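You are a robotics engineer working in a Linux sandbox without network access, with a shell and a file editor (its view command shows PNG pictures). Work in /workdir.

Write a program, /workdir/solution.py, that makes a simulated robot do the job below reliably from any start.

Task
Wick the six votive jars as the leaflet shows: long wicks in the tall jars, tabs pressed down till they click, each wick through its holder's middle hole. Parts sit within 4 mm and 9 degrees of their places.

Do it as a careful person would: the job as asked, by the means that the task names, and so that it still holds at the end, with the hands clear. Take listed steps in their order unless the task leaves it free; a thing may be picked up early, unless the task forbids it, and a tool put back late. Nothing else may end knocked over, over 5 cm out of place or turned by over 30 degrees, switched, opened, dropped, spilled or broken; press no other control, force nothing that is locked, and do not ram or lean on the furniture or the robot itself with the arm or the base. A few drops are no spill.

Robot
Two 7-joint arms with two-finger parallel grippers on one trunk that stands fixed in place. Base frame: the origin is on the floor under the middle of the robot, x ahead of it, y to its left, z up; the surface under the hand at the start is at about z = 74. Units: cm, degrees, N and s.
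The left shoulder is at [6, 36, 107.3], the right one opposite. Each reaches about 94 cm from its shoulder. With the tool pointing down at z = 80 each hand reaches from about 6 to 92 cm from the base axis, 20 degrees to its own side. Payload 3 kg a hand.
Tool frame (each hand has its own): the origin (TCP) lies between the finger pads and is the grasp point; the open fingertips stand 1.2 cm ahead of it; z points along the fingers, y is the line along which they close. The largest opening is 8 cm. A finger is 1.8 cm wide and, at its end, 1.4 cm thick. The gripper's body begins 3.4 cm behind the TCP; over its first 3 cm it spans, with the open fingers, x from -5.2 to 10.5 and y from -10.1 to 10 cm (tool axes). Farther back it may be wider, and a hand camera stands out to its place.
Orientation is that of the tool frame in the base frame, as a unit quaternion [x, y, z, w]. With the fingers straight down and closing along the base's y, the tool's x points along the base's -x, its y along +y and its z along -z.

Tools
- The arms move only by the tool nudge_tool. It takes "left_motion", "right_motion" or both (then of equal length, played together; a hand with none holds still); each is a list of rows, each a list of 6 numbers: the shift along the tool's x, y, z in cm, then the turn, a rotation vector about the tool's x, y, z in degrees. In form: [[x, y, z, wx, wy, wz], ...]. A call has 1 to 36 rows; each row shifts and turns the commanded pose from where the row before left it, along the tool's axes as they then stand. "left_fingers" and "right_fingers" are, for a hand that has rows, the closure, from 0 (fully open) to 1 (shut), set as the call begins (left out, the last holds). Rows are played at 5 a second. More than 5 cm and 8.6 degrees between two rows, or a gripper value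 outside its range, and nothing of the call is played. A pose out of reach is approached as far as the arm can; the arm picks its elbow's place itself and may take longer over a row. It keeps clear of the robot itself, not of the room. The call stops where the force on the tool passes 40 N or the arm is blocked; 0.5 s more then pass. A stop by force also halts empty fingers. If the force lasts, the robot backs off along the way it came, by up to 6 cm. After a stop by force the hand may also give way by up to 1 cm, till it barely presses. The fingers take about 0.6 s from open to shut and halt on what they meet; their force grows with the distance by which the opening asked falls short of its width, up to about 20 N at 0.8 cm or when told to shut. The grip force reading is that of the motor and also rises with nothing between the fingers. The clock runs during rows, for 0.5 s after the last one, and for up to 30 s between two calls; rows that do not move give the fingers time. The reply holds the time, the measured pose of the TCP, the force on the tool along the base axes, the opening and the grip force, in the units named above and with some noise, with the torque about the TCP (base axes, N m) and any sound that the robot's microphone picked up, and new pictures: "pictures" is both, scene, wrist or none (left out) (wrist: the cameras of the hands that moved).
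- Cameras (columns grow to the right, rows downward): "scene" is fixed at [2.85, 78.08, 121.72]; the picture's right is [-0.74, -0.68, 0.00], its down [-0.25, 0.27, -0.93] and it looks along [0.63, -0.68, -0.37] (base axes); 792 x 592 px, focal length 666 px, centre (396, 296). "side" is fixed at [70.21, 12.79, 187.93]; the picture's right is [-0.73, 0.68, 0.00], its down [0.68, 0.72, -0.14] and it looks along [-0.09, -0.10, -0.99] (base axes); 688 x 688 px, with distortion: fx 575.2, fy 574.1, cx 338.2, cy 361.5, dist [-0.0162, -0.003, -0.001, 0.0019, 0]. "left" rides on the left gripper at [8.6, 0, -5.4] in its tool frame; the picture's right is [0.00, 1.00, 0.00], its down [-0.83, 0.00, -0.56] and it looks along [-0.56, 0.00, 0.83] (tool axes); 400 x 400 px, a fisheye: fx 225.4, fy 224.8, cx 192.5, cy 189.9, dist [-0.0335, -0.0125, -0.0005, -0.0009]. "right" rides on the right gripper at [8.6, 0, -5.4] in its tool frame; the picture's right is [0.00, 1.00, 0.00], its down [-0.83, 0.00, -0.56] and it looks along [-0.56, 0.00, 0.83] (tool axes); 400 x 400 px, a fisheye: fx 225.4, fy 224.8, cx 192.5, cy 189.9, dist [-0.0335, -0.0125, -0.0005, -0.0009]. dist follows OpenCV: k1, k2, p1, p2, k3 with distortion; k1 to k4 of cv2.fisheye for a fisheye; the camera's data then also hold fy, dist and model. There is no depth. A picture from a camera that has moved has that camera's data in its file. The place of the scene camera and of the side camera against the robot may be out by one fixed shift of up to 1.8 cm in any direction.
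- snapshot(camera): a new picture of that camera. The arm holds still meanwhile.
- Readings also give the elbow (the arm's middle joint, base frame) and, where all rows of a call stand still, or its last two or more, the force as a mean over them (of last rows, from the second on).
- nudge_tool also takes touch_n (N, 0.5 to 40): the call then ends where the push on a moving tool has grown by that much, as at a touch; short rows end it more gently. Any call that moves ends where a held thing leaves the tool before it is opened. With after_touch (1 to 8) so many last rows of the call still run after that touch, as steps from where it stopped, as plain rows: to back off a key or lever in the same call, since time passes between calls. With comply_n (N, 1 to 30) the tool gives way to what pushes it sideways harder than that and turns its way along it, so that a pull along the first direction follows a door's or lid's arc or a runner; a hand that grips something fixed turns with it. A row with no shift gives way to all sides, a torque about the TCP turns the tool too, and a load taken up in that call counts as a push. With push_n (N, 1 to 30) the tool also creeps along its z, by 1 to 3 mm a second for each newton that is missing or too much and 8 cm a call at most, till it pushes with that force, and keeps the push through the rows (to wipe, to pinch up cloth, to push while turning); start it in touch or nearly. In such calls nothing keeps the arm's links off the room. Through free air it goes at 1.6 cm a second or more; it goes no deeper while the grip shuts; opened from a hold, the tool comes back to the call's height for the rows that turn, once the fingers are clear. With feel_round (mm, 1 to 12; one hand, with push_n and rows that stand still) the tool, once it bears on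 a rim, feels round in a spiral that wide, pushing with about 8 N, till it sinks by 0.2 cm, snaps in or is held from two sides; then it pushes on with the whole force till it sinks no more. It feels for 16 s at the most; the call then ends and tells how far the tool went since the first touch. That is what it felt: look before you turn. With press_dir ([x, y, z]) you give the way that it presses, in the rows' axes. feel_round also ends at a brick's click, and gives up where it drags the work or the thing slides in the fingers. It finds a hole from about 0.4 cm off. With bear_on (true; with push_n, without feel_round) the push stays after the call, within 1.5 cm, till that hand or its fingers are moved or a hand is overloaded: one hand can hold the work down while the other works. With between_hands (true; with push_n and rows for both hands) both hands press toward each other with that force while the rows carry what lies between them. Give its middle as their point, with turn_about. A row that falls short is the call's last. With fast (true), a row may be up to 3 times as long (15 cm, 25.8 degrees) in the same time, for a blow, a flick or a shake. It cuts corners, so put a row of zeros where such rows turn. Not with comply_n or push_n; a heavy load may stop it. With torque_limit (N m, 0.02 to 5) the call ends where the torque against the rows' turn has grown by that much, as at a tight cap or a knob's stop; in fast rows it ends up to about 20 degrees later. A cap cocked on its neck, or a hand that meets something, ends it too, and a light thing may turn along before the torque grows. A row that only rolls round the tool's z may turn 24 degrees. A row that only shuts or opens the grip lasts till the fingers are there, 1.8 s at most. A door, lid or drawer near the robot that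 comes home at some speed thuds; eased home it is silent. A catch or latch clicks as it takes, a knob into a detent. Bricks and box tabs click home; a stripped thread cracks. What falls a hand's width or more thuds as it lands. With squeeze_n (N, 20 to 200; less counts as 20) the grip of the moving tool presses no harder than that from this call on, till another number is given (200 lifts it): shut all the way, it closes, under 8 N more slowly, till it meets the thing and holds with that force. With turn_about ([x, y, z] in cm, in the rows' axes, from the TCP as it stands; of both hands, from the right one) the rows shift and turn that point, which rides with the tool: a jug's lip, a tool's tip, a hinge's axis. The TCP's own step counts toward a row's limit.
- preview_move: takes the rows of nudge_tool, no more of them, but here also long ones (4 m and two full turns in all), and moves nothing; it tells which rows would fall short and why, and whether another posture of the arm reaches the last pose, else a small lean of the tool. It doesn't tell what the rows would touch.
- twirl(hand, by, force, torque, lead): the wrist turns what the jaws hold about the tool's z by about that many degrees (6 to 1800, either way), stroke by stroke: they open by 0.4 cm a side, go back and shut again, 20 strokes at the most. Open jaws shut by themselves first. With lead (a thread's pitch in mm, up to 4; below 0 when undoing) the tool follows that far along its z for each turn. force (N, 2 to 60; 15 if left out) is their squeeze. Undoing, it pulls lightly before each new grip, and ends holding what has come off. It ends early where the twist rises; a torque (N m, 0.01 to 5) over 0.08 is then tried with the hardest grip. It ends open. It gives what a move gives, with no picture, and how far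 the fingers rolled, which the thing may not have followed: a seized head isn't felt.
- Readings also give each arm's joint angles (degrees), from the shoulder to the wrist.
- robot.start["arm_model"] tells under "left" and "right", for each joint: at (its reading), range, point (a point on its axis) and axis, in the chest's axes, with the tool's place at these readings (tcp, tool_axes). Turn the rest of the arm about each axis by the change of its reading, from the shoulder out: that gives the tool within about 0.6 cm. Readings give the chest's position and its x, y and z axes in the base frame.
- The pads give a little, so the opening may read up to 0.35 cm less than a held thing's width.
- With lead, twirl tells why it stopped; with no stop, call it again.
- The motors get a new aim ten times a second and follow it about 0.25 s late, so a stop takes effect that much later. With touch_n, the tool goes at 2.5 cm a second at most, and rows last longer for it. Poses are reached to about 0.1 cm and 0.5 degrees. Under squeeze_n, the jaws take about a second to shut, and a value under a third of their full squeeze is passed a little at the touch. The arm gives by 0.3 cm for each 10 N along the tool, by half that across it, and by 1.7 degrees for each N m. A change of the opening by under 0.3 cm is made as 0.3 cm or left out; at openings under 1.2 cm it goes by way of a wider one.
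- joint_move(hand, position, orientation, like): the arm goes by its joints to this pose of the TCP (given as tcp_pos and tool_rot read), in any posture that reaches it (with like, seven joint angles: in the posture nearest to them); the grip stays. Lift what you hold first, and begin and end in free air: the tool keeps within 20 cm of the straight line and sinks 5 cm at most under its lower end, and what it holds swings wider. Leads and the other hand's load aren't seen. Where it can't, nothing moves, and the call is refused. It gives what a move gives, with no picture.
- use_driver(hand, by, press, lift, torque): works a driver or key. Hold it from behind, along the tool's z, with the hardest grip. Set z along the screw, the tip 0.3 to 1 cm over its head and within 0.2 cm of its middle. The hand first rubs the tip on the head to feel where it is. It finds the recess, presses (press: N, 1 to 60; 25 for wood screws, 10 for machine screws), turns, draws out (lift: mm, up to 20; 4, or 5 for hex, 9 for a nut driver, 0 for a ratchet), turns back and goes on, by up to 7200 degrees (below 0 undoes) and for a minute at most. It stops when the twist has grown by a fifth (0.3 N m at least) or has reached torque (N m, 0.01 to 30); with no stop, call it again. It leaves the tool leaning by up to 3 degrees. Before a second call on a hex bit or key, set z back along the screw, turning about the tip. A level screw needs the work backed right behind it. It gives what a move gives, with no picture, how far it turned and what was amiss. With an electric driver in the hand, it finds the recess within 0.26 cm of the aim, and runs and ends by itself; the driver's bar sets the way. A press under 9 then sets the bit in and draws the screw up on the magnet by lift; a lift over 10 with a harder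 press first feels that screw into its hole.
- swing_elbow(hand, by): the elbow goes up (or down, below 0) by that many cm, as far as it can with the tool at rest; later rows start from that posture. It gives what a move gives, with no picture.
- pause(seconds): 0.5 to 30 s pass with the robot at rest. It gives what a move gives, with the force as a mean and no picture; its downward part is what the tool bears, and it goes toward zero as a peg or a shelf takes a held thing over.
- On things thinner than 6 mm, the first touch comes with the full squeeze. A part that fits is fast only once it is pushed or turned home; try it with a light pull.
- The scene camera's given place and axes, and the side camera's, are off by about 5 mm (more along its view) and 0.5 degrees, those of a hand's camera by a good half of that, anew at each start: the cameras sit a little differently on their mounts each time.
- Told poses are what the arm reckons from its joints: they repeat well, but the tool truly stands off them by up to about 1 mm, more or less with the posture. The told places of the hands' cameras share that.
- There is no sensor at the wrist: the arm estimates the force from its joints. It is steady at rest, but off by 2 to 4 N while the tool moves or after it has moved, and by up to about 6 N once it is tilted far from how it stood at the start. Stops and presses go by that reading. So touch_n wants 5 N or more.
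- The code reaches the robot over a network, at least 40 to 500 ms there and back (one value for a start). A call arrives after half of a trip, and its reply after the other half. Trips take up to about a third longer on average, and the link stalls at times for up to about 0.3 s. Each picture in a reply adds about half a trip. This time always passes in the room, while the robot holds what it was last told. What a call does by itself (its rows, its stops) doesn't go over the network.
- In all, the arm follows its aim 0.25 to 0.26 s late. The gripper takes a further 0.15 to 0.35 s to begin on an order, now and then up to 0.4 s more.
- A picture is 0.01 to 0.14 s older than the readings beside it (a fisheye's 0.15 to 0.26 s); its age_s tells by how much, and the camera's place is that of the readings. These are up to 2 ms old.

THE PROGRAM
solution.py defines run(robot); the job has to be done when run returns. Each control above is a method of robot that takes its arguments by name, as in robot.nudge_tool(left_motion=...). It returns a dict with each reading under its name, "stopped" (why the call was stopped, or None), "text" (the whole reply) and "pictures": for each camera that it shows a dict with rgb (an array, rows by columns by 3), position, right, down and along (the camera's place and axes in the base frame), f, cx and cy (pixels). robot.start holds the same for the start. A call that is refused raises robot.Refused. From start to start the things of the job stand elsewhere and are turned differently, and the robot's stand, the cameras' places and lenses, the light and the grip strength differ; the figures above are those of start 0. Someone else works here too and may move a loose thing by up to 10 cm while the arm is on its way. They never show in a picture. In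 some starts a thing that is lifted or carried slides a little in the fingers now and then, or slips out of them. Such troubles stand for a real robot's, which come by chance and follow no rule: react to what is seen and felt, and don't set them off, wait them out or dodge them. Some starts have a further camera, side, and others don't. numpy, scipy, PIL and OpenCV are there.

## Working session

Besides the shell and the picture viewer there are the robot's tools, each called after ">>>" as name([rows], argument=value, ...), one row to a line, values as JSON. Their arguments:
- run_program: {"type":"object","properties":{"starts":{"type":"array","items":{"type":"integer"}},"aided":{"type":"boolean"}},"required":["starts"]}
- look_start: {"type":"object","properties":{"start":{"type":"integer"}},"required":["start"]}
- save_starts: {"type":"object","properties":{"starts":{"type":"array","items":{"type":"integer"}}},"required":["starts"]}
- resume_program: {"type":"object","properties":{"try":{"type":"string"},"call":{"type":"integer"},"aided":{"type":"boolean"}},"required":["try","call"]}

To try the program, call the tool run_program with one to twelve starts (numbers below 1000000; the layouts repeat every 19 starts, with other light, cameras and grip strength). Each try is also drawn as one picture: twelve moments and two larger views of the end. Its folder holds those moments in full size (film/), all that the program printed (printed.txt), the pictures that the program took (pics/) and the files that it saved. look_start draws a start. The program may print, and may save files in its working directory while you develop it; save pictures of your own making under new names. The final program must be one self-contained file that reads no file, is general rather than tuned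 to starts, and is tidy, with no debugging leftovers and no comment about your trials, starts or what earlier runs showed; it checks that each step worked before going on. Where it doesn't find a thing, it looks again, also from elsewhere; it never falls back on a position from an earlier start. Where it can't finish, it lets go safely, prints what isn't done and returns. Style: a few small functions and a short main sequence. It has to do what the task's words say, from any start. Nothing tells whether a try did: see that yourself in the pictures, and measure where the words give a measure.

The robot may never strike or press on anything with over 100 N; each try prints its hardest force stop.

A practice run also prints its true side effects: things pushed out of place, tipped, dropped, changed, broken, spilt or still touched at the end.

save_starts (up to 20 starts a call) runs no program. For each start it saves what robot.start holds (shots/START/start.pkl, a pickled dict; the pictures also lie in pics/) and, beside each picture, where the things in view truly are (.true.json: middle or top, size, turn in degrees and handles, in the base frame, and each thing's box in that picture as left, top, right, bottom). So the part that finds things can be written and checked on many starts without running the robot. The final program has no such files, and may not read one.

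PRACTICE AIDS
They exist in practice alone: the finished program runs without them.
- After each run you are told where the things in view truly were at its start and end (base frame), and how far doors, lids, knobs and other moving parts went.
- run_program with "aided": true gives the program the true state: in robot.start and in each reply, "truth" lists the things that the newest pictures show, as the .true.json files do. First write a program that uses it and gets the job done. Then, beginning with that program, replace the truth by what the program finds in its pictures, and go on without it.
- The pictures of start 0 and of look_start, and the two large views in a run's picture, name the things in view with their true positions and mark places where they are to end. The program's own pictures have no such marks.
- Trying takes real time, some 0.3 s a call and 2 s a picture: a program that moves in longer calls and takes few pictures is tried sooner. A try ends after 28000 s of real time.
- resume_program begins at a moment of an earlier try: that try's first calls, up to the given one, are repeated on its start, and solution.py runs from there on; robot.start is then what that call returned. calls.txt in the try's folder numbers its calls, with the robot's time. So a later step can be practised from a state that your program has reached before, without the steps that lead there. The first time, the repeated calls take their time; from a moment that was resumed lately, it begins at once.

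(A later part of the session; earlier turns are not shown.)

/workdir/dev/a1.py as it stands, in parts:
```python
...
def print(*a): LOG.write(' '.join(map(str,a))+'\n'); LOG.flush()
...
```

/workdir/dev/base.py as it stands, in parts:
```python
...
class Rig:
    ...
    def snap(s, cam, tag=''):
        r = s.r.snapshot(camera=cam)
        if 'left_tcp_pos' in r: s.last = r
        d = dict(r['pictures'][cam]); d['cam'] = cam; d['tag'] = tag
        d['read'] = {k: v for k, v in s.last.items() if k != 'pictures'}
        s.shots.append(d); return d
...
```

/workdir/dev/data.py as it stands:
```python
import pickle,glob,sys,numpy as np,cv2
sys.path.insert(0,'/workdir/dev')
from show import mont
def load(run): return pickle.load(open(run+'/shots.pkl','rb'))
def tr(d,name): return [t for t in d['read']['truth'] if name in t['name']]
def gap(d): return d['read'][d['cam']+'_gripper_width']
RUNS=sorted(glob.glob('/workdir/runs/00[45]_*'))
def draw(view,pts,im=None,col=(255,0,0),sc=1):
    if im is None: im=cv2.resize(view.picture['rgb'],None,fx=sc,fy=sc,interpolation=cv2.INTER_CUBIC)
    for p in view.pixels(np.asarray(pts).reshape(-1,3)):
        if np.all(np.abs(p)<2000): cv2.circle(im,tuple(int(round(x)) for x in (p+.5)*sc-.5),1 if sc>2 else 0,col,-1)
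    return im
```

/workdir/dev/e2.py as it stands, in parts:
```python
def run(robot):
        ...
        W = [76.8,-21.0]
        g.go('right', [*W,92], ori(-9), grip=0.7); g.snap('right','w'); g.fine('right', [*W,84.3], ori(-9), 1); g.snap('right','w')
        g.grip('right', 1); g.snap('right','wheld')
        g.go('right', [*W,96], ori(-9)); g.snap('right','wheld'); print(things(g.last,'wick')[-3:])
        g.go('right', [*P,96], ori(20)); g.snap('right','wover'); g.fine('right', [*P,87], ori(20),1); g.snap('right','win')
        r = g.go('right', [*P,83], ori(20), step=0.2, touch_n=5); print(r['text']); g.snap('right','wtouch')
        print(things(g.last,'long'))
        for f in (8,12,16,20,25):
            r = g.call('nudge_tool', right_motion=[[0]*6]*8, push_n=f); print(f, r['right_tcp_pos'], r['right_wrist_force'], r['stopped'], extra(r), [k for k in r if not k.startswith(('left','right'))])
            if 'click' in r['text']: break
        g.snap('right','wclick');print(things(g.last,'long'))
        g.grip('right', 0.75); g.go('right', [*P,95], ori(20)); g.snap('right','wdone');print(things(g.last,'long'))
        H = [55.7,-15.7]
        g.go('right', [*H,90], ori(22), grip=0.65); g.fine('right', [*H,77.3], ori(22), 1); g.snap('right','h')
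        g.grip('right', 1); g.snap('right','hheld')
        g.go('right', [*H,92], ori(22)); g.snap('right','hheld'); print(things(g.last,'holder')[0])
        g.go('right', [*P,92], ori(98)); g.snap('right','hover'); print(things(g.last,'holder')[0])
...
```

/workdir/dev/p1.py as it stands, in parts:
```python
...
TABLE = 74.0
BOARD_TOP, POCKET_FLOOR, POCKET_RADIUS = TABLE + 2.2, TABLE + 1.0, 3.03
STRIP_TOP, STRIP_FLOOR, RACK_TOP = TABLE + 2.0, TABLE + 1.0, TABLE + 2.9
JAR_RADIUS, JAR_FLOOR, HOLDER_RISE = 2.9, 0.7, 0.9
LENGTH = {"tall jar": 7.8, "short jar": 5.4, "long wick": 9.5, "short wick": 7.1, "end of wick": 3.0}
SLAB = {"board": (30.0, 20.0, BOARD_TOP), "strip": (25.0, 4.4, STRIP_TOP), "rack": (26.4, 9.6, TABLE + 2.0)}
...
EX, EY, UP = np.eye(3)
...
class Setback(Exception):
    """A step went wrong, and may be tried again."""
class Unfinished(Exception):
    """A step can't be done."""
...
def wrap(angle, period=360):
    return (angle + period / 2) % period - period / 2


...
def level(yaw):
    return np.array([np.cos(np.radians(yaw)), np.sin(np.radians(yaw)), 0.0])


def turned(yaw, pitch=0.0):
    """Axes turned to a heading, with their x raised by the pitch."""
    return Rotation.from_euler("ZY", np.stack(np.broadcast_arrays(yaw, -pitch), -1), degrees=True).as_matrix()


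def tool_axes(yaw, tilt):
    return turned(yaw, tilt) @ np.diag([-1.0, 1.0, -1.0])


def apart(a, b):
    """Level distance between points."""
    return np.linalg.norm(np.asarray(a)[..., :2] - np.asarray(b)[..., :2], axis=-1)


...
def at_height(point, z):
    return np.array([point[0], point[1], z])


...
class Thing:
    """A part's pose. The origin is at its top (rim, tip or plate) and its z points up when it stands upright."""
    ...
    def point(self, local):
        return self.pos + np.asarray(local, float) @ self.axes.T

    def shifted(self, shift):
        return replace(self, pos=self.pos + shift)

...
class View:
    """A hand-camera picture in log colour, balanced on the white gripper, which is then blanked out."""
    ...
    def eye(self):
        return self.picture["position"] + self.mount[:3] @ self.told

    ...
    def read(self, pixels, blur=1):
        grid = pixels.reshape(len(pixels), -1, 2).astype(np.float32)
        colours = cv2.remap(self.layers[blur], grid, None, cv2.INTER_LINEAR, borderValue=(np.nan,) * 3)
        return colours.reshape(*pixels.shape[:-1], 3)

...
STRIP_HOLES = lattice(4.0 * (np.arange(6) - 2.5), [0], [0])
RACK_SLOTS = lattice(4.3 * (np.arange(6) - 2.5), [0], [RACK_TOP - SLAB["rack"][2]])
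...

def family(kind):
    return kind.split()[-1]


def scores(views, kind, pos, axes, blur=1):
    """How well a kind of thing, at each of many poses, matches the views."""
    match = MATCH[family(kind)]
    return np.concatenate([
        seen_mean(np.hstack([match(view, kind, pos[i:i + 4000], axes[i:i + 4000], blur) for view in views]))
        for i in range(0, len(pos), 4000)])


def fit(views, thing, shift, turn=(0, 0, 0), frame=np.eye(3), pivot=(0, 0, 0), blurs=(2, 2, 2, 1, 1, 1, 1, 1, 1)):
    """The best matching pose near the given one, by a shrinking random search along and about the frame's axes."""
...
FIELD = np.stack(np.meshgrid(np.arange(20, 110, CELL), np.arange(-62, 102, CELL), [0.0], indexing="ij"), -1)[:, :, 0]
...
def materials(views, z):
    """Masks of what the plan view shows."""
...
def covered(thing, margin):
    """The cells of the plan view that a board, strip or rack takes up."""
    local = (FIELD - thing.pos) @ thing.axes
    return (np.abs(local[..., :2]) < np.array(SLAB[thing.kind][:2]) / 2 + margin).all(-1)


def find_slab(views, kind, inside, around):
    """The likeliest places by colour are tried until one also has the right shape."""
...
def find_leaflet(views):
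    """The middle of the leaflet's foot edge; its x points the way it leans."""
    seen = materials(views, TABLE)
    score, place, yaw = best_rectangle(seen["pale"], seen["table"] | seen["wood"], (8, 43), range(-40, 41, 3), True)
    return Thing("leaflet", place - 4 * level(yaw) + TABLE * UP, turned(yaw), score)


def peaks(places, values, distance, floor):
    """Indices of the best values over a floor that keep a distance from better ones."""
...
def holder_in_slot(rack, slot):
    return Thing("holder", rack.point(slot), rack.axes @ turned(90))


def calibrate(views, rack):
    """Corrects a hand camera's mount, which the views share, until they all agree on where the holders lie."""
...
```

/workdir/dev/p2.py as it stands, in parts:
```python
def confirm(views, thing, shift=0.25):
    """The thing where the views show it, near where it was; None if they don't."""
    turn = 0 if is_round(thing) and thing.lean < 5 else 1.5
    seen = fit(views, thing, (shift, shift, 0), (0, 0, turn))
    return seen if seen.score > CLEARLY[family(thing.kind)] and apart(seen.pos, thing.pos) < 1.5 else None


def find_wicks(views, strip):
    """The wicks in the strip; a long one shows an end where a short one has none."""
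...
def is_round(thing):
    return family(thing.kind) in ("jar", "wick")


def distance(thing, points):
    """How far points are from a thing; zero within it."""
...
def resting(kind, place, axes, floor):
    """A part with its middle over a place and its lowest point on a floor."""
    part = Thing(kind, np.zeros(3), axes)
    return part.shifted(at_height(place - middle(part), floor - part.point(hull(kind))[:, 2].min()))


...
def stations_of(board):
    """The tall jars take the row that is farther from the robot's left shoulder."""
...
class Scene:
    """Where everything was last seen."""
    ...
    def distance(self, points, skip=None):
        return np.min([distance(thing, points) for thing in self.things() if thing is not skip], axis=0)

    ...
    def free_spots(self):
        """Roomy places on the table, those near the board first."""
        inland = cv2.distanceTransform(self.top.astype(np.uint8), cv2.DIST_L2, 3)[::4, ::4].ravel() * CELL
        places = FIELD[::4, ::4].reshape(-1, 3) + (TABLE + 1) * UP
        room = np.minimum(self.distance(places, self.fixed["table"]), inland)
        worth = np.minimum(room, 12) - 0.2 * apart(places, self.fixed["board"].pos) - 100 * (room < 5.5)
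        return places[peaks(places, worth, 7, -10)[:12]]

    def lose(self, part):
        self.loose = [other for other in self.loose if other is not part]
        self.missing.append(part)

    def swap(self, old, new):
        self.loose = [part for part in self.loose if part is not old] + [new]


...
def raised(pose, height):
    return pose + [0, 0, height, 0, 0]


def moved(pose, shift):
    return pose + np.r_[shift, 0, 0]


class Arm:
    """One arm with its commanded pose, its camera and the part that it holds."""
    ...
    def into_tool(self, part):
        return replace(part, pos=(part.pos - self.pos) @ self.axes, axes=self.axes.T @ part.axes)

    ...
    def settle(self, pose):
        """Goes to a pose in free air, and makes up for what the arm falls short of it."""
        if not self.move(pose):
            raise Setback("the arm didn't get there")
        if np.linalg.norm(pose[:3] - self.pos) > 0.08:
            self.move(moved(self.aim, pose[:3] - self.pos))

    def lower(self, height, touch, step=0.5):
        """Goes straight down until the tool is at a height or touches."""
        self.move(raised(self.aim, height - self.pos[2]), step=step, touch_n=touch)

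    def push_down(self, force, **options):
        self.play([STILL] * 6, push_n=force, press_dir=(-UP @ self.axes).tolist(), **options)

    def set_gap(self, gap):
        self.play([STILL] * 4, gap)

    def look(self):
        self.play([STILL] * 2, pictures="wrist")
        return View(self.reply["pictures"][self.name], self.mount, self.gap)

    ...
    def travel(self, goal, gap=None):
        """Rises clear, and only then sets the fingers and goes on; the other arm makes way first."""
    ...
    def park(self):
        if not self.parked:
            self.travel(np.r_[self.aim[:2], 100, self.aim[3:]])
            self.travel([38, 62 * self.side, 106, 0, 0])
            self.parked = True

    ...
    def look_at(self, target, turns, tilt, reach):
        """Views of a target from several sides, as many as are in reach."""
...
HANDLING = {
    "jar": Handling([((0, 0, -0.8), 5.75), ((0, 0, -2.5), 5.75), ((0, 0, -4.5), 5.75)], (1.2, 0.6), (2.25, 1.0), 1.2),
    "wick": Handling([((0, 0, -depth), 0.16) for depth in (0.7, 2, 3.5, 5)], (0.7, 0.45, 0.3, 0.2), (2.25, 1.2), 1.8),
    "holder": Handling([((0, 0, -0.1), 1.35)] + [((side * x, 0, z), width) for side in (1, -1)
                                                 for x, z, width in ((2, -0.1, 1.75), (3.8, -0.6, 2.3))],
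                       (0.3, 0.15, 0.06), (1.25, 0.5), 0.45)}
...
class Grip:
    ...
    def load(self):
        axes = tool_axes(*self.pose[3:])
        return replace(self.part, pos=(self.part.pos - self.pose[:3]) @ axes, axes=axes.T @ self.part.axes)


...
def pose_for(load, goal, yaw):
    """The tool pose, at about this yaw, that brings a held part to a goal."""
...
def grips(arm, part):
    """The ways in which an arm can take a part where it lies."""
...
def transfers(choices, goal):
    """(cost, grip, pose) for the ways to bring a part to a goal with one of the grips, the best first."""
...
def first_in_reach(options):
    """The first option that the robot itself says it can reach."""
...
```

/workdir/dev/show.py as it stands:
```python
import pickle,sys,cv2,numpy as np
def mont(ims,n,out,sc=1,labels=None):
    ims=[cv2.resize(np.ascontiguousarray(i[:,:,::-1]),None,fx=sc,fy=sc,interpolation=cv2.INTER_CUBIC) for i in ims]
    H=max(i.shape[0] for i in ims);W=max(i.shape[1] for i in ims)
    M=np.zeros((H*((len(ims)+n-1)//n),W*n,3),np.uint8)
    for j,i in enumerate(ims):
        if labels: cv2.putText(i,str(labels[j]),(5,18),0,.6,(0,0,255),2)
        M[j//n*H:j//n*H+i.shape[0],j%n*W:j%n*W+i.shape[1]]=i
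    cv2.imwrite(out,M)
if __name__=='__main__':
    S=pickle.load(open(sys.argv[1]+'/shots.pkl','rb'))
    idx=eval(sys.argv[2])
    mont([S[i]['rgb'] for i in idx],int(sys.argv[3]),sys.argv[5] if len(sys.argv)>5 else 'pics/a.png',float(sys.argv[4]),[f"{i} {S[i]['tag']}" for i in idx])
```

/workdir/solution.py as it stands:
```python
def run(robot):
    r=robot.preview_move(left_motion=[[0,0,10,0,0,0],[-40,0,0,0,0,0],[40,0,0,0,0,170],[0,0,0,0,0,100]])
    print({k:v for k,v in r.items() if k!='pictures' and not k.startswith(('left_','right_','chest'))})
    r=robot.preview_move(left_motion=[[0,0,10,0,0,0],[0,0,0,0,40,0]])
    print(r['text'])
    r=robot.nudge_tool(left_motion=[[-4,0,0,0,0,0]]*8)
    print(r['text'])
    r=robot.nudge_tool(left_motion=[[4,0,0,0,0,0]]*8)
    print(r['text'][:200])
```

```bash
cd /workdir; python - <<'E'
s=open('dev/p2.py').read()
s=s.replace("""            self.travel(np.r_[self.aim[:2], 100, self.aim[3:]])
""","")
open('dev/p2.py','w').write(s)
s=open('dev/p1.py').read()
s=s.replace('''def family(kind):''','''CLEARLY = {"board": 0.3, "strip": 0.4, "rack": 0.4, "holder": 0.3, "jar": 0.17, "wick": 0.4}


def family(kind):''')
open('dev/p1.py','w').write(s)
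E
cat > dev/p3.py <<'E'


# ---------------------------------------------------------------- looking round

SURVEY = [[(70, 18), (72, 52), (55, 60), (70, -20), (55, -20)], [(62, -35), (48, -5), (48, 35), (66, 70), (45, 75)]]


def find_jars(views, scene):
    """The upright jars on the table, at most three of a kind."""
    places = FIELD[scene.top]
    places = places[scene.distance(places + (TABLE + 1) * UP, scene.fixed["table"]) > 2]
    jars = []
    for kind in ("tall jar", "short jar"):
        pos = places + (TABLE + LENGTH[kind]) * UP
        found = scores(views, kind, pos, np.broadcast_to(np.eye(3), (len(pos), 3, 3)), 2)
        jars += [fit(views, Thing(kind, pos[index], np.eye(3)), (0.3, 0.3, 0))
                 for index in peaks(pos, found, 5, 0.05)[:5]]
    kept = []
    for jar in sorted(jars, key=lambda jar: -jar.score):
        if sum(other.kind == jar.kind for other in kept) < 3 and all(apart(jar.pos, other.pos) > 5 for other in kept):
            kept.append(jar)
    return [jar for jar in kept if jar.score > CLEARLY["jar"]]


def map_table(scene, views):
    """Finds the board, the strip, the rack, the leaflet and the jars; tells whether all are there."""
    seen = materials(views, BOARD_TOP)
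    board = find_slab(views, "board", seen["wood"], ~seen["wood"])
    strip = board and find_slab(views, "strip", seen["wood"] & ~covered(board, 1), seen["table"])
    rack = find_slab(views, "rack", 0.5 * seen["grey"] + seen["dark"], seen["table"])
    if not (board and strip and rack):
        return False
    scene.fixed.update(board=board, strip=strip, rack=rack, leaflet=find_leaflet(views))
    scene.top = materials(views, TABLE)["top"]
    scene.loose = find_jars(views, scene)
    return len(scene.loose) == 6


def survey(arms, scene):
    views = []
    for places in SURVEY:
        for x, y in places:
            arm = arms[0] if y > 0 else arms[1]
            arm.travel([x, y, 104, 0, -20], 8)
            views.append(arm.look())
        if map_table(scene, views):
            break
    if "board" not in scene.fixed:
        raise Unfinished("the board, the wick strip and the holder rack weren't all found")
    strip, rack = scene.fixed["strip"], scene.fixed["rack"]
    scene.loose += [holder_in_slot(rack, slot) for slot in RACK_SLOTS]
    scene.loose += [Thing("long wick", at_height(hole, STRIP_FLOOR + LENGTH["long wick"]), np.eye(3))
                    for hole in strip.point(STRIP_HOLES)]


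def calibrate_camera(arm, rack):
    """Looks at the holders from all round, near and far; gives the views."""
    slot = min(rack.point(RACK_SLOTS[1:5]), key=lambda slot: apart(slot, arm.shoulder))
    views = []
    for turns in ((-90, 0, 90), (45, -45)):
        views += arm.look_at(slot, turns, 0, 16) + arm.look_at(slot, turns[-1:], -25, 26)
        if calibrate(views, rack):
            return views
    raise Unfinished(f"the {arm.name} hand's camera doesn't see the holders clearly")


def take_stock(arms, scene):
    """Sets the hand cameras right, and with them measures the rack, the wicks and the board closely."""
    left, right = arms
    views = calibrate_camera(right, scene.fixed["rack"])
    scene.fixed["rack"] = rack = fit(views, scene.fixed["rack"], (0.3, 0.3, 0), (0, 0, 1))
    views = right.look_at(scene.fixed["strip"].pos + 4 * UP, (-40, 40), 0, 24)
    scene.fixed["strip"] = strip = fit(views, scene.fixed["strip"], (0.3, 0.3, 0), (0, 0, 1))
    scene.loose = ([part for part in scene.loose if family(part.kind) == "jar"] + find_wicks(views, strip)
                   + [holder_in_slot(rack, slot) for slot in RACK_SLOTS])
    calibrate_camera(left, rack)
    views = left.look_at(scene.fixed["board"].pos, (-45, 45), -25, 25)
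    scene.fixed["board"] = board = fit(views, scene.fixed["board"], (0.3, 0.3, 0), (0, 0, 1))
    scene.stations = stations_of(board)


def search(arms, scene, part):
    raise Unfinished("search")


# ---------------------------------------------------------------- handling

def pick(grip):
    """Takes a part after a last look at it."""
    arm, scene = grip.arm, grip.arm.scene
    arm.travel(raised(grip.pose, 5), grip.gap)
    part = confirm([arm.look()], grip.part)
    if not part:
        scene.lose(grip.part)
        raise Setback(f"a {grip.part.kind} isn't where it was")
    scene.swap(grip.part, part)
    if apart(part.pos, grip.part.pos) > 0.7:
        raise Setback(f"a {part.kind} has moved")
    yaw = arm.aim[3] + wrap(part.yaw - grip.part.yaw)
    pose = pose_for(grip.load, part, yaw)
    arm.settle(raised(pose, 2.5))
    arm.lower(pose[2], 7)
    if arm.pos[2] < pose[2] + 0.4:
        arm.set_gap(0)
        if 0.6 * grip.width - 0.03 < arm.gap < grip.width + 0.35:
            scene.loose.remove(part)
            off_middle = arm.into_tool(part).point(grip.spot)[1]
            arm.load, arm.spot, arm.width = arm.into_tool(part).shifted(-off_middle * EY), grip.spot, arm.gap
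            return
        arm.set_gap(grip.gap)
    scene.lose(part)
    raise Setback(f"the fingers didn't get hold of a {part.kind}")


def check_load(arm, view):
    """Measures the held part in the fingers, where it may have slid."""
    held = arm.held()
    same = fit([view], held, (0.08, 0.05, 0), frame=tool_axes(arm.aim[3], 0), blurs=(1, 1, 1, 1))
    slid = fit([view], held, (0.3, 0.05, 0.3), (0, 5, 0), frame=arm.axes, pivot=arm.spot)
    best = slid if slid.score > same.score + 0.06 else same
    if best.score > CLEARLY[family(held.kind)]:
        arm.load = arm.into_tool(best)


def release(arm, part):
    """Lets go, rises clear and tells where the part is seen then."""
    arm.load = None
    arm.set_gap(arm.width + HANDLING[family(part.kind)].release)
    arm.scene.loose.append(part)
    arm.travel(raised(arm.aim, 5))
    arm.scene.loose.remove(part)
    return confirm([arm.look()], part)


def set_down(arm, goal, yaw):
    """Puts the held part on a free spot of the table."""
    arm.travel(raised(pose_for(arm.load, goal, yaw), 2))
    check_load(arm, arm.look())
    pose = pose_for(arm.load, goal, arm.aim[3])
    arm.settle(raised(pose, 1))
    arm.lower(pose[2] - 0.5, 5, 0.3)
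    seen = release(arm, goal)
    (arm.scene.loose if seen else arm.scene.missing).append(seen or goal)


def seat_jar(arm, station, yaw):
    board = arm.scene.fixed["board"]
    goal = station.goal("jar", board)
    arm.travel(raised(pose_for(arm.load, goal, yaw), 3))
    check_load(arm, arm.look())
    pose = pose_for(arm.load, goal, arm.aim[3])
    arm.settle(raised(pose, 1.9))
    arm.lower(pose[2] - 0.6, 6)
    if arm.pos[2] > pose[2] + 0.5:
        arm.push_down(8, feel_round=6)
    jar = release(arm, goal)
    if not jar or apart(jar.pos, goal.pos) > 0.4:
        arm.scene.missing.append(goal)
        raise Setback("a jar isn't seated in its pocket")
    station.parts["jar"] = jar


def press_wick(arm, station, yaw):
    board = arm.scene.fixed["board"]
    arm.travel(raised(pose_for(arm.load, station.goal("wick", board), yaw), LENGTH[station.kinds["jar"]] + 1))
    view = arm.look()
    check_load(arm, view)
    station.parts["jar"] = confirm([view], station.parts["jar"], 0.1) or station.parts["jar"]
    goal = station.goal("wick", board)
    pose, arm.heard = pose_for(arm.load, goal, arm.aim[3]), ""
    for offset in (0, 0.4, -0.4, 0.8, -0.8):
        arm.settle(moved(pose, offset * level(pose[3]) + 1.2 * UP))
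        arm.lower(pose[2] - 1, 10, 0.3)
        if "snap" not in arm.heard:
            arm.push_down(22)
        if "snap" in arm.heard:
            station.parts["wick"] = release(arm, goal) or goal
            return
        arm.move(raised(arm.aim, 1))
    raise Setback("a wick's tab didn't click")


def thread_holder(arm, station, yaw):
    board = arm.scene.fixed["board"]
    for offset in (0, 0.25, -0.25, 0.5, -0.5):
        pose = pose_for(arm.load, station.goal("holder", board), yaw)
        arm.travel(moved(pose, 5 * UP + 2.5 * level(yaw + 90)))
        view = arm.look()
        check_load(arm, view)
        station.parts["wick"] = confirm([view], station.parts["wick"], 0.1) or station.parts["wick"]
        goal = station.goal("holder", board)
        pose = moved(pose_for(arm.load, goal, arm.aim[3]), offset * level(yaw))
        arm.settle(raised(pose, 3.3))
        arm.lower(pose[2] - 0.5, 5, 0.4)
        if arm.pos[2] < pose[2] + 0.6:
            holder = release(arm, goal)
            if holder and in_place(holder, station, board):
                station.parts["holder"] = holder
                return
            arm.scene.missing.append(goal)
            break
    raise Setback("a holder didn't go over its wick")


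def in_place(holder, station, board):
    return apart(holder.pos, station.parts["jar"].pos) < 0.4 and abs(wrap(holder.yaw - board.yaw - 90, 180)) < 7


FITTING = {"jar": seat_jar, "wick": press_wick, "holder": thread_holder}


# ---------------------------------------------------------------- the job

def halfway_goals(scene, part):
    """Poses on free spots from which a part may be easier to handle, the most useful kind first."""
    spots = scene.free_spots()
    yaws = (0,) if is_round(part) else (0, 45, 90, 135)
    yield [resting(part.kind, spot, turned(yaw), TABLE) for spot in spots for yaw in yaws]


def next_move(arms, scene, goal):
    """(grip, tool pose, pose of the part) for taking the nearest part to its goal or, failing that, halfway."""
    parts = sorted((part for part in scene.loose if part.kind == goal.kind),
                   key=lambda part: apart(part.pos, goal.pos) + 100 * (part.lean < 15))
    choices = []
    for part in parts:
        choices.append([grip for arm in arms for grip in grips(arm, part)])
        direct = first_in_reach(transfers([grip for grip in choices[-1] if grip.firm], goal))
        if direct:
            return *direct, goal
    for part, ways in zip(parts, choices):
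        for rests in halfway_goals(scene, part):
            for rest in rests:
                move = first_in_reach(transfers(ways, rest))
                if move and (part.lean > 15 or leads_on(arms, part, rest, goal)):
                    return *move, rest
    raise Unfinished(f"no {goal.kind} can be taken")


def leads_on(arms, part, rest, goal):
    scene = arms[0].scene
    scene.swap(part, rest)
    options = transfers([grip for arm in arms for grip in grips(arm, rest) if grip.firm], goal)
    scene.swap(rest, part)
    return bool(options)


def supply(arms, scene, station, step):
    """Fits one part, whatever setbacks there are on the way."""
    for _ in range(12):
        try:
            while scene.missing:
                search(arms, scene, scene.missing.pop())
            goal = station.goal(step, scene.fixed["board"])
            grip, pose, rest = next_move(arms, scene, goal)
            pick(grip)
            yaw = pose[3]
            if rest is goal:
                return FITTING[step](grip.arm, station, yaw)
            set_down(grip.arm, rest, yaw)
        except Setback as setback:
            note(setback)
    raise Unfinished(f"a {station.kinds[step]} couldn't be fitted")


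def note(setback):
    print("Setback:", setback)


def run(robot):
    scene = Scene()
    arms = left, right = Arm(robot, "left", scene), Arm(robot, "right", scene)
    left.other, right.other = right, left
    survey(arms, scene)
    take_stock(arms, scene)
    for before, step in ((None, "jar"), ("jar", "wick"), ("wick", "holder")):
        for station in scene.stations:
            try:
                if before is None or before in station.parts:
                    supply(arms, scene, station, step)
            except Unfinished as trouble:
                print("Not done:", trouble)
    for arm in arms:
        arm.park()
E
cat > dev/mk.sh <<'E'
#!/bin/bash
# mk.sh final | mk.sh "OPTIONS dict"
cd /workdir
cat dev/p1.py dev/p2.py dev/p3.py > dev/prog.py
if [ "$1" == final ]; then cp dev/prog.py solution.py; else (cat dev/prog.py; echo; echo "OPT = dict($1)"; cat dev/harness.py) > solution.py; fi
python -c "import ast;ast.parse(open('/workdir/solution.py').read())"
E
chmod +x dev/mk.sh; cat dev/p1.py dev/p2.py dev/p3.py > dev/prog.py
cat > /tmp/t7.py <<'E'
import sys; sys.path.insert(0,'/workdir/dev')
from data import *; from prog import *; import time
np.set_printoptions(precision=2,suppress=True,linewidth=200)
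for run in RUNS:
    S=load(run); t0=time.time()
    V=[View(d,np.zeros(6),gap(d)) for d in S if d['tag']=='survey']
    sc=Scene(); ok=map_table(sc,V); T=tr(S[1],'jar')
    print(run[-8:],ok,round(time.time()-t0,1),[(j.kind[0],round(float(j.score),2),round(float(min(apart(j.pos,t['centre']) for t in T if t['name'][0]==j.kind[0])),1)) for j in sc.loose])
import pickle
print({(tuple(np.round(p['left_tcp_pos'])),tuple(np.round(p['right_tcp_pos']))) for p in (pickle.load(open(f'/workdir/shots/{s}/start.pkl','rb')) for s in range(19))}.__repr__().replace('np.float64',''))
E
python /tmp/t7.py
```

```text
4_start1 False 4.2 [('s', 0.38, 0.4), ('s', 0.36, 0.8), ('t', 0.35, 0.6), ('t', 0.25, 0.5)]
4_start3 False 3.8 [('s', 0.49, 0.2), ('s', 0.48, 0.3), ('s', 0.45, 0.2), ('t', 0.33, 0.3), ('t', 0.2, 0.2)]
4_start4 True 3.5 [('s', 0.43, 0.2), ('s', 0.42, 0.3), ('s', 0.35, 0.1), ('t', 0.35, 0.1), ('t', 0.31, 0.1), ('t', 0.28, 0.1)]
4_start5 True 4.0 [('t', 0.44, 0.3), ('t', 0.4, 0.4), ('t', 0.3, 0.4), ('s', 0.3, 0.2), ('s', 0.25, 0.7), ('s', 0.2, 0.6)]
_start10 False 3.7 [('s', 0.48, 0.1), ('s', 0.48, 0.1), ('s', 0.45, 0.1), ('t', 0.22, 0.1), ('t', 0.18, 0.2)]
_start11 True 3.8 [('s', 0.44, 0.4), ('s', 0.42, 0.4), ('s', 0.34, 0.4), ('t', 0.34, 0.3), ('t', 0.19, 0.6), ('t', 0.18, 0.6)]
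_start12 False 4.0 [('s', 0.49, 0.6), ('s', 0.48, 0.6), ('t', 0.48, 0.5), ('s', 0.42, 0.6), ('t', 0.39, 0.5)]
5_start2 True 3.9 [('s', 0.41, 0.4), ('t', 0.35, 0.3), ('s', 0.33, 0.4), ('s', 0.31, 0.1), ('t', 0.27, 0.3), ('t', 0.26, 0.4)]
5_start6 False 4.0 [('s', 0.4, 0.6), ('t', 0.33, 0.5), ('s', 0.33, 0.6), ('t', 0.3, 0.6), ('t', 0.21, 0.6)]
5_start7 False 4.9 [('s', 0.48, 0.2), ('s', 0.47, 0.2), ('s', 0.42, 0.2), ('t', 0.38, 0.3), ('t', 0.37, 0.2)]
5_start8 False 4.1 [('s', 0.42, 0.3), ('s', 0.39, 0.3), ('s', 0.32, 0.2), ('t', 0.27, 0.3), ('t', 0.26, 0.5)]
5_start9 False 4.1 [('s', 0.4, 0.7), ('s', 0.39, 0.5), ('s', 0.37, 0.9), ('t', 0.28, 0.4), ('t', 0.27, 0.2)]
{(((49.0), (22.0), (106.0)), ((48.0), (-22.0), (106.0))), (((51.0), (23.0), (108.0)), ((63.0), (-23.0), (107.0))), (((61.0), (25.0), (105.0)), ((46.0), (-25.0), (109.0))), (((53.0), (15.0), (106.0)), ((51.0), (-23.0), (103.0))), (((62.0), (23.0), (101.0)), ((62.0), (-28.0), (99.0))), (((61.0), (27.0), (107.0)), ((59.0), (-16.0), (108.0))), (((56.0), (12.0), (103.0)), ((45.0), (-31.0), (107.0))), (((54.0), (18.0), (100.0)), ((58.0), (-25.0), (99.0))), (((52.0), (20.0), (109.0)), ((48.0), (-26.0), (103.0))), (((64.0), (22.0), (99.0)), ((54.0), (-29.0), (98.0))), (((56.0), (14.0), (105.0)), ((52.0), (-23.0), (105.0))), (((55.0), (18.0), (104.0)), ((56.0), (-34.0), (108.0))), (((66.0), (13.0), (107.0)), ((44.0), (-29.0), (106.0))), (((60.0), (16.0), (103.0)), ((57.0), (-30.0), (100.0))), (((56.0), (35.0), (102.0)), ((61.0), (-22.0), (106.0))), (((41.0), (6.0), (108.0)), ((49.0), (-33.0), (108.0))), (((61.0), (30.0), (106.0)), ((53.0), (-23.0), (99.0))), (((68.0), (13.0), (106.0)), ((46.0), (-39.0), (103.0))), (((55.0), (13.0), (108.0)), ((47.0), (-33.0), (105.0)))}
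```

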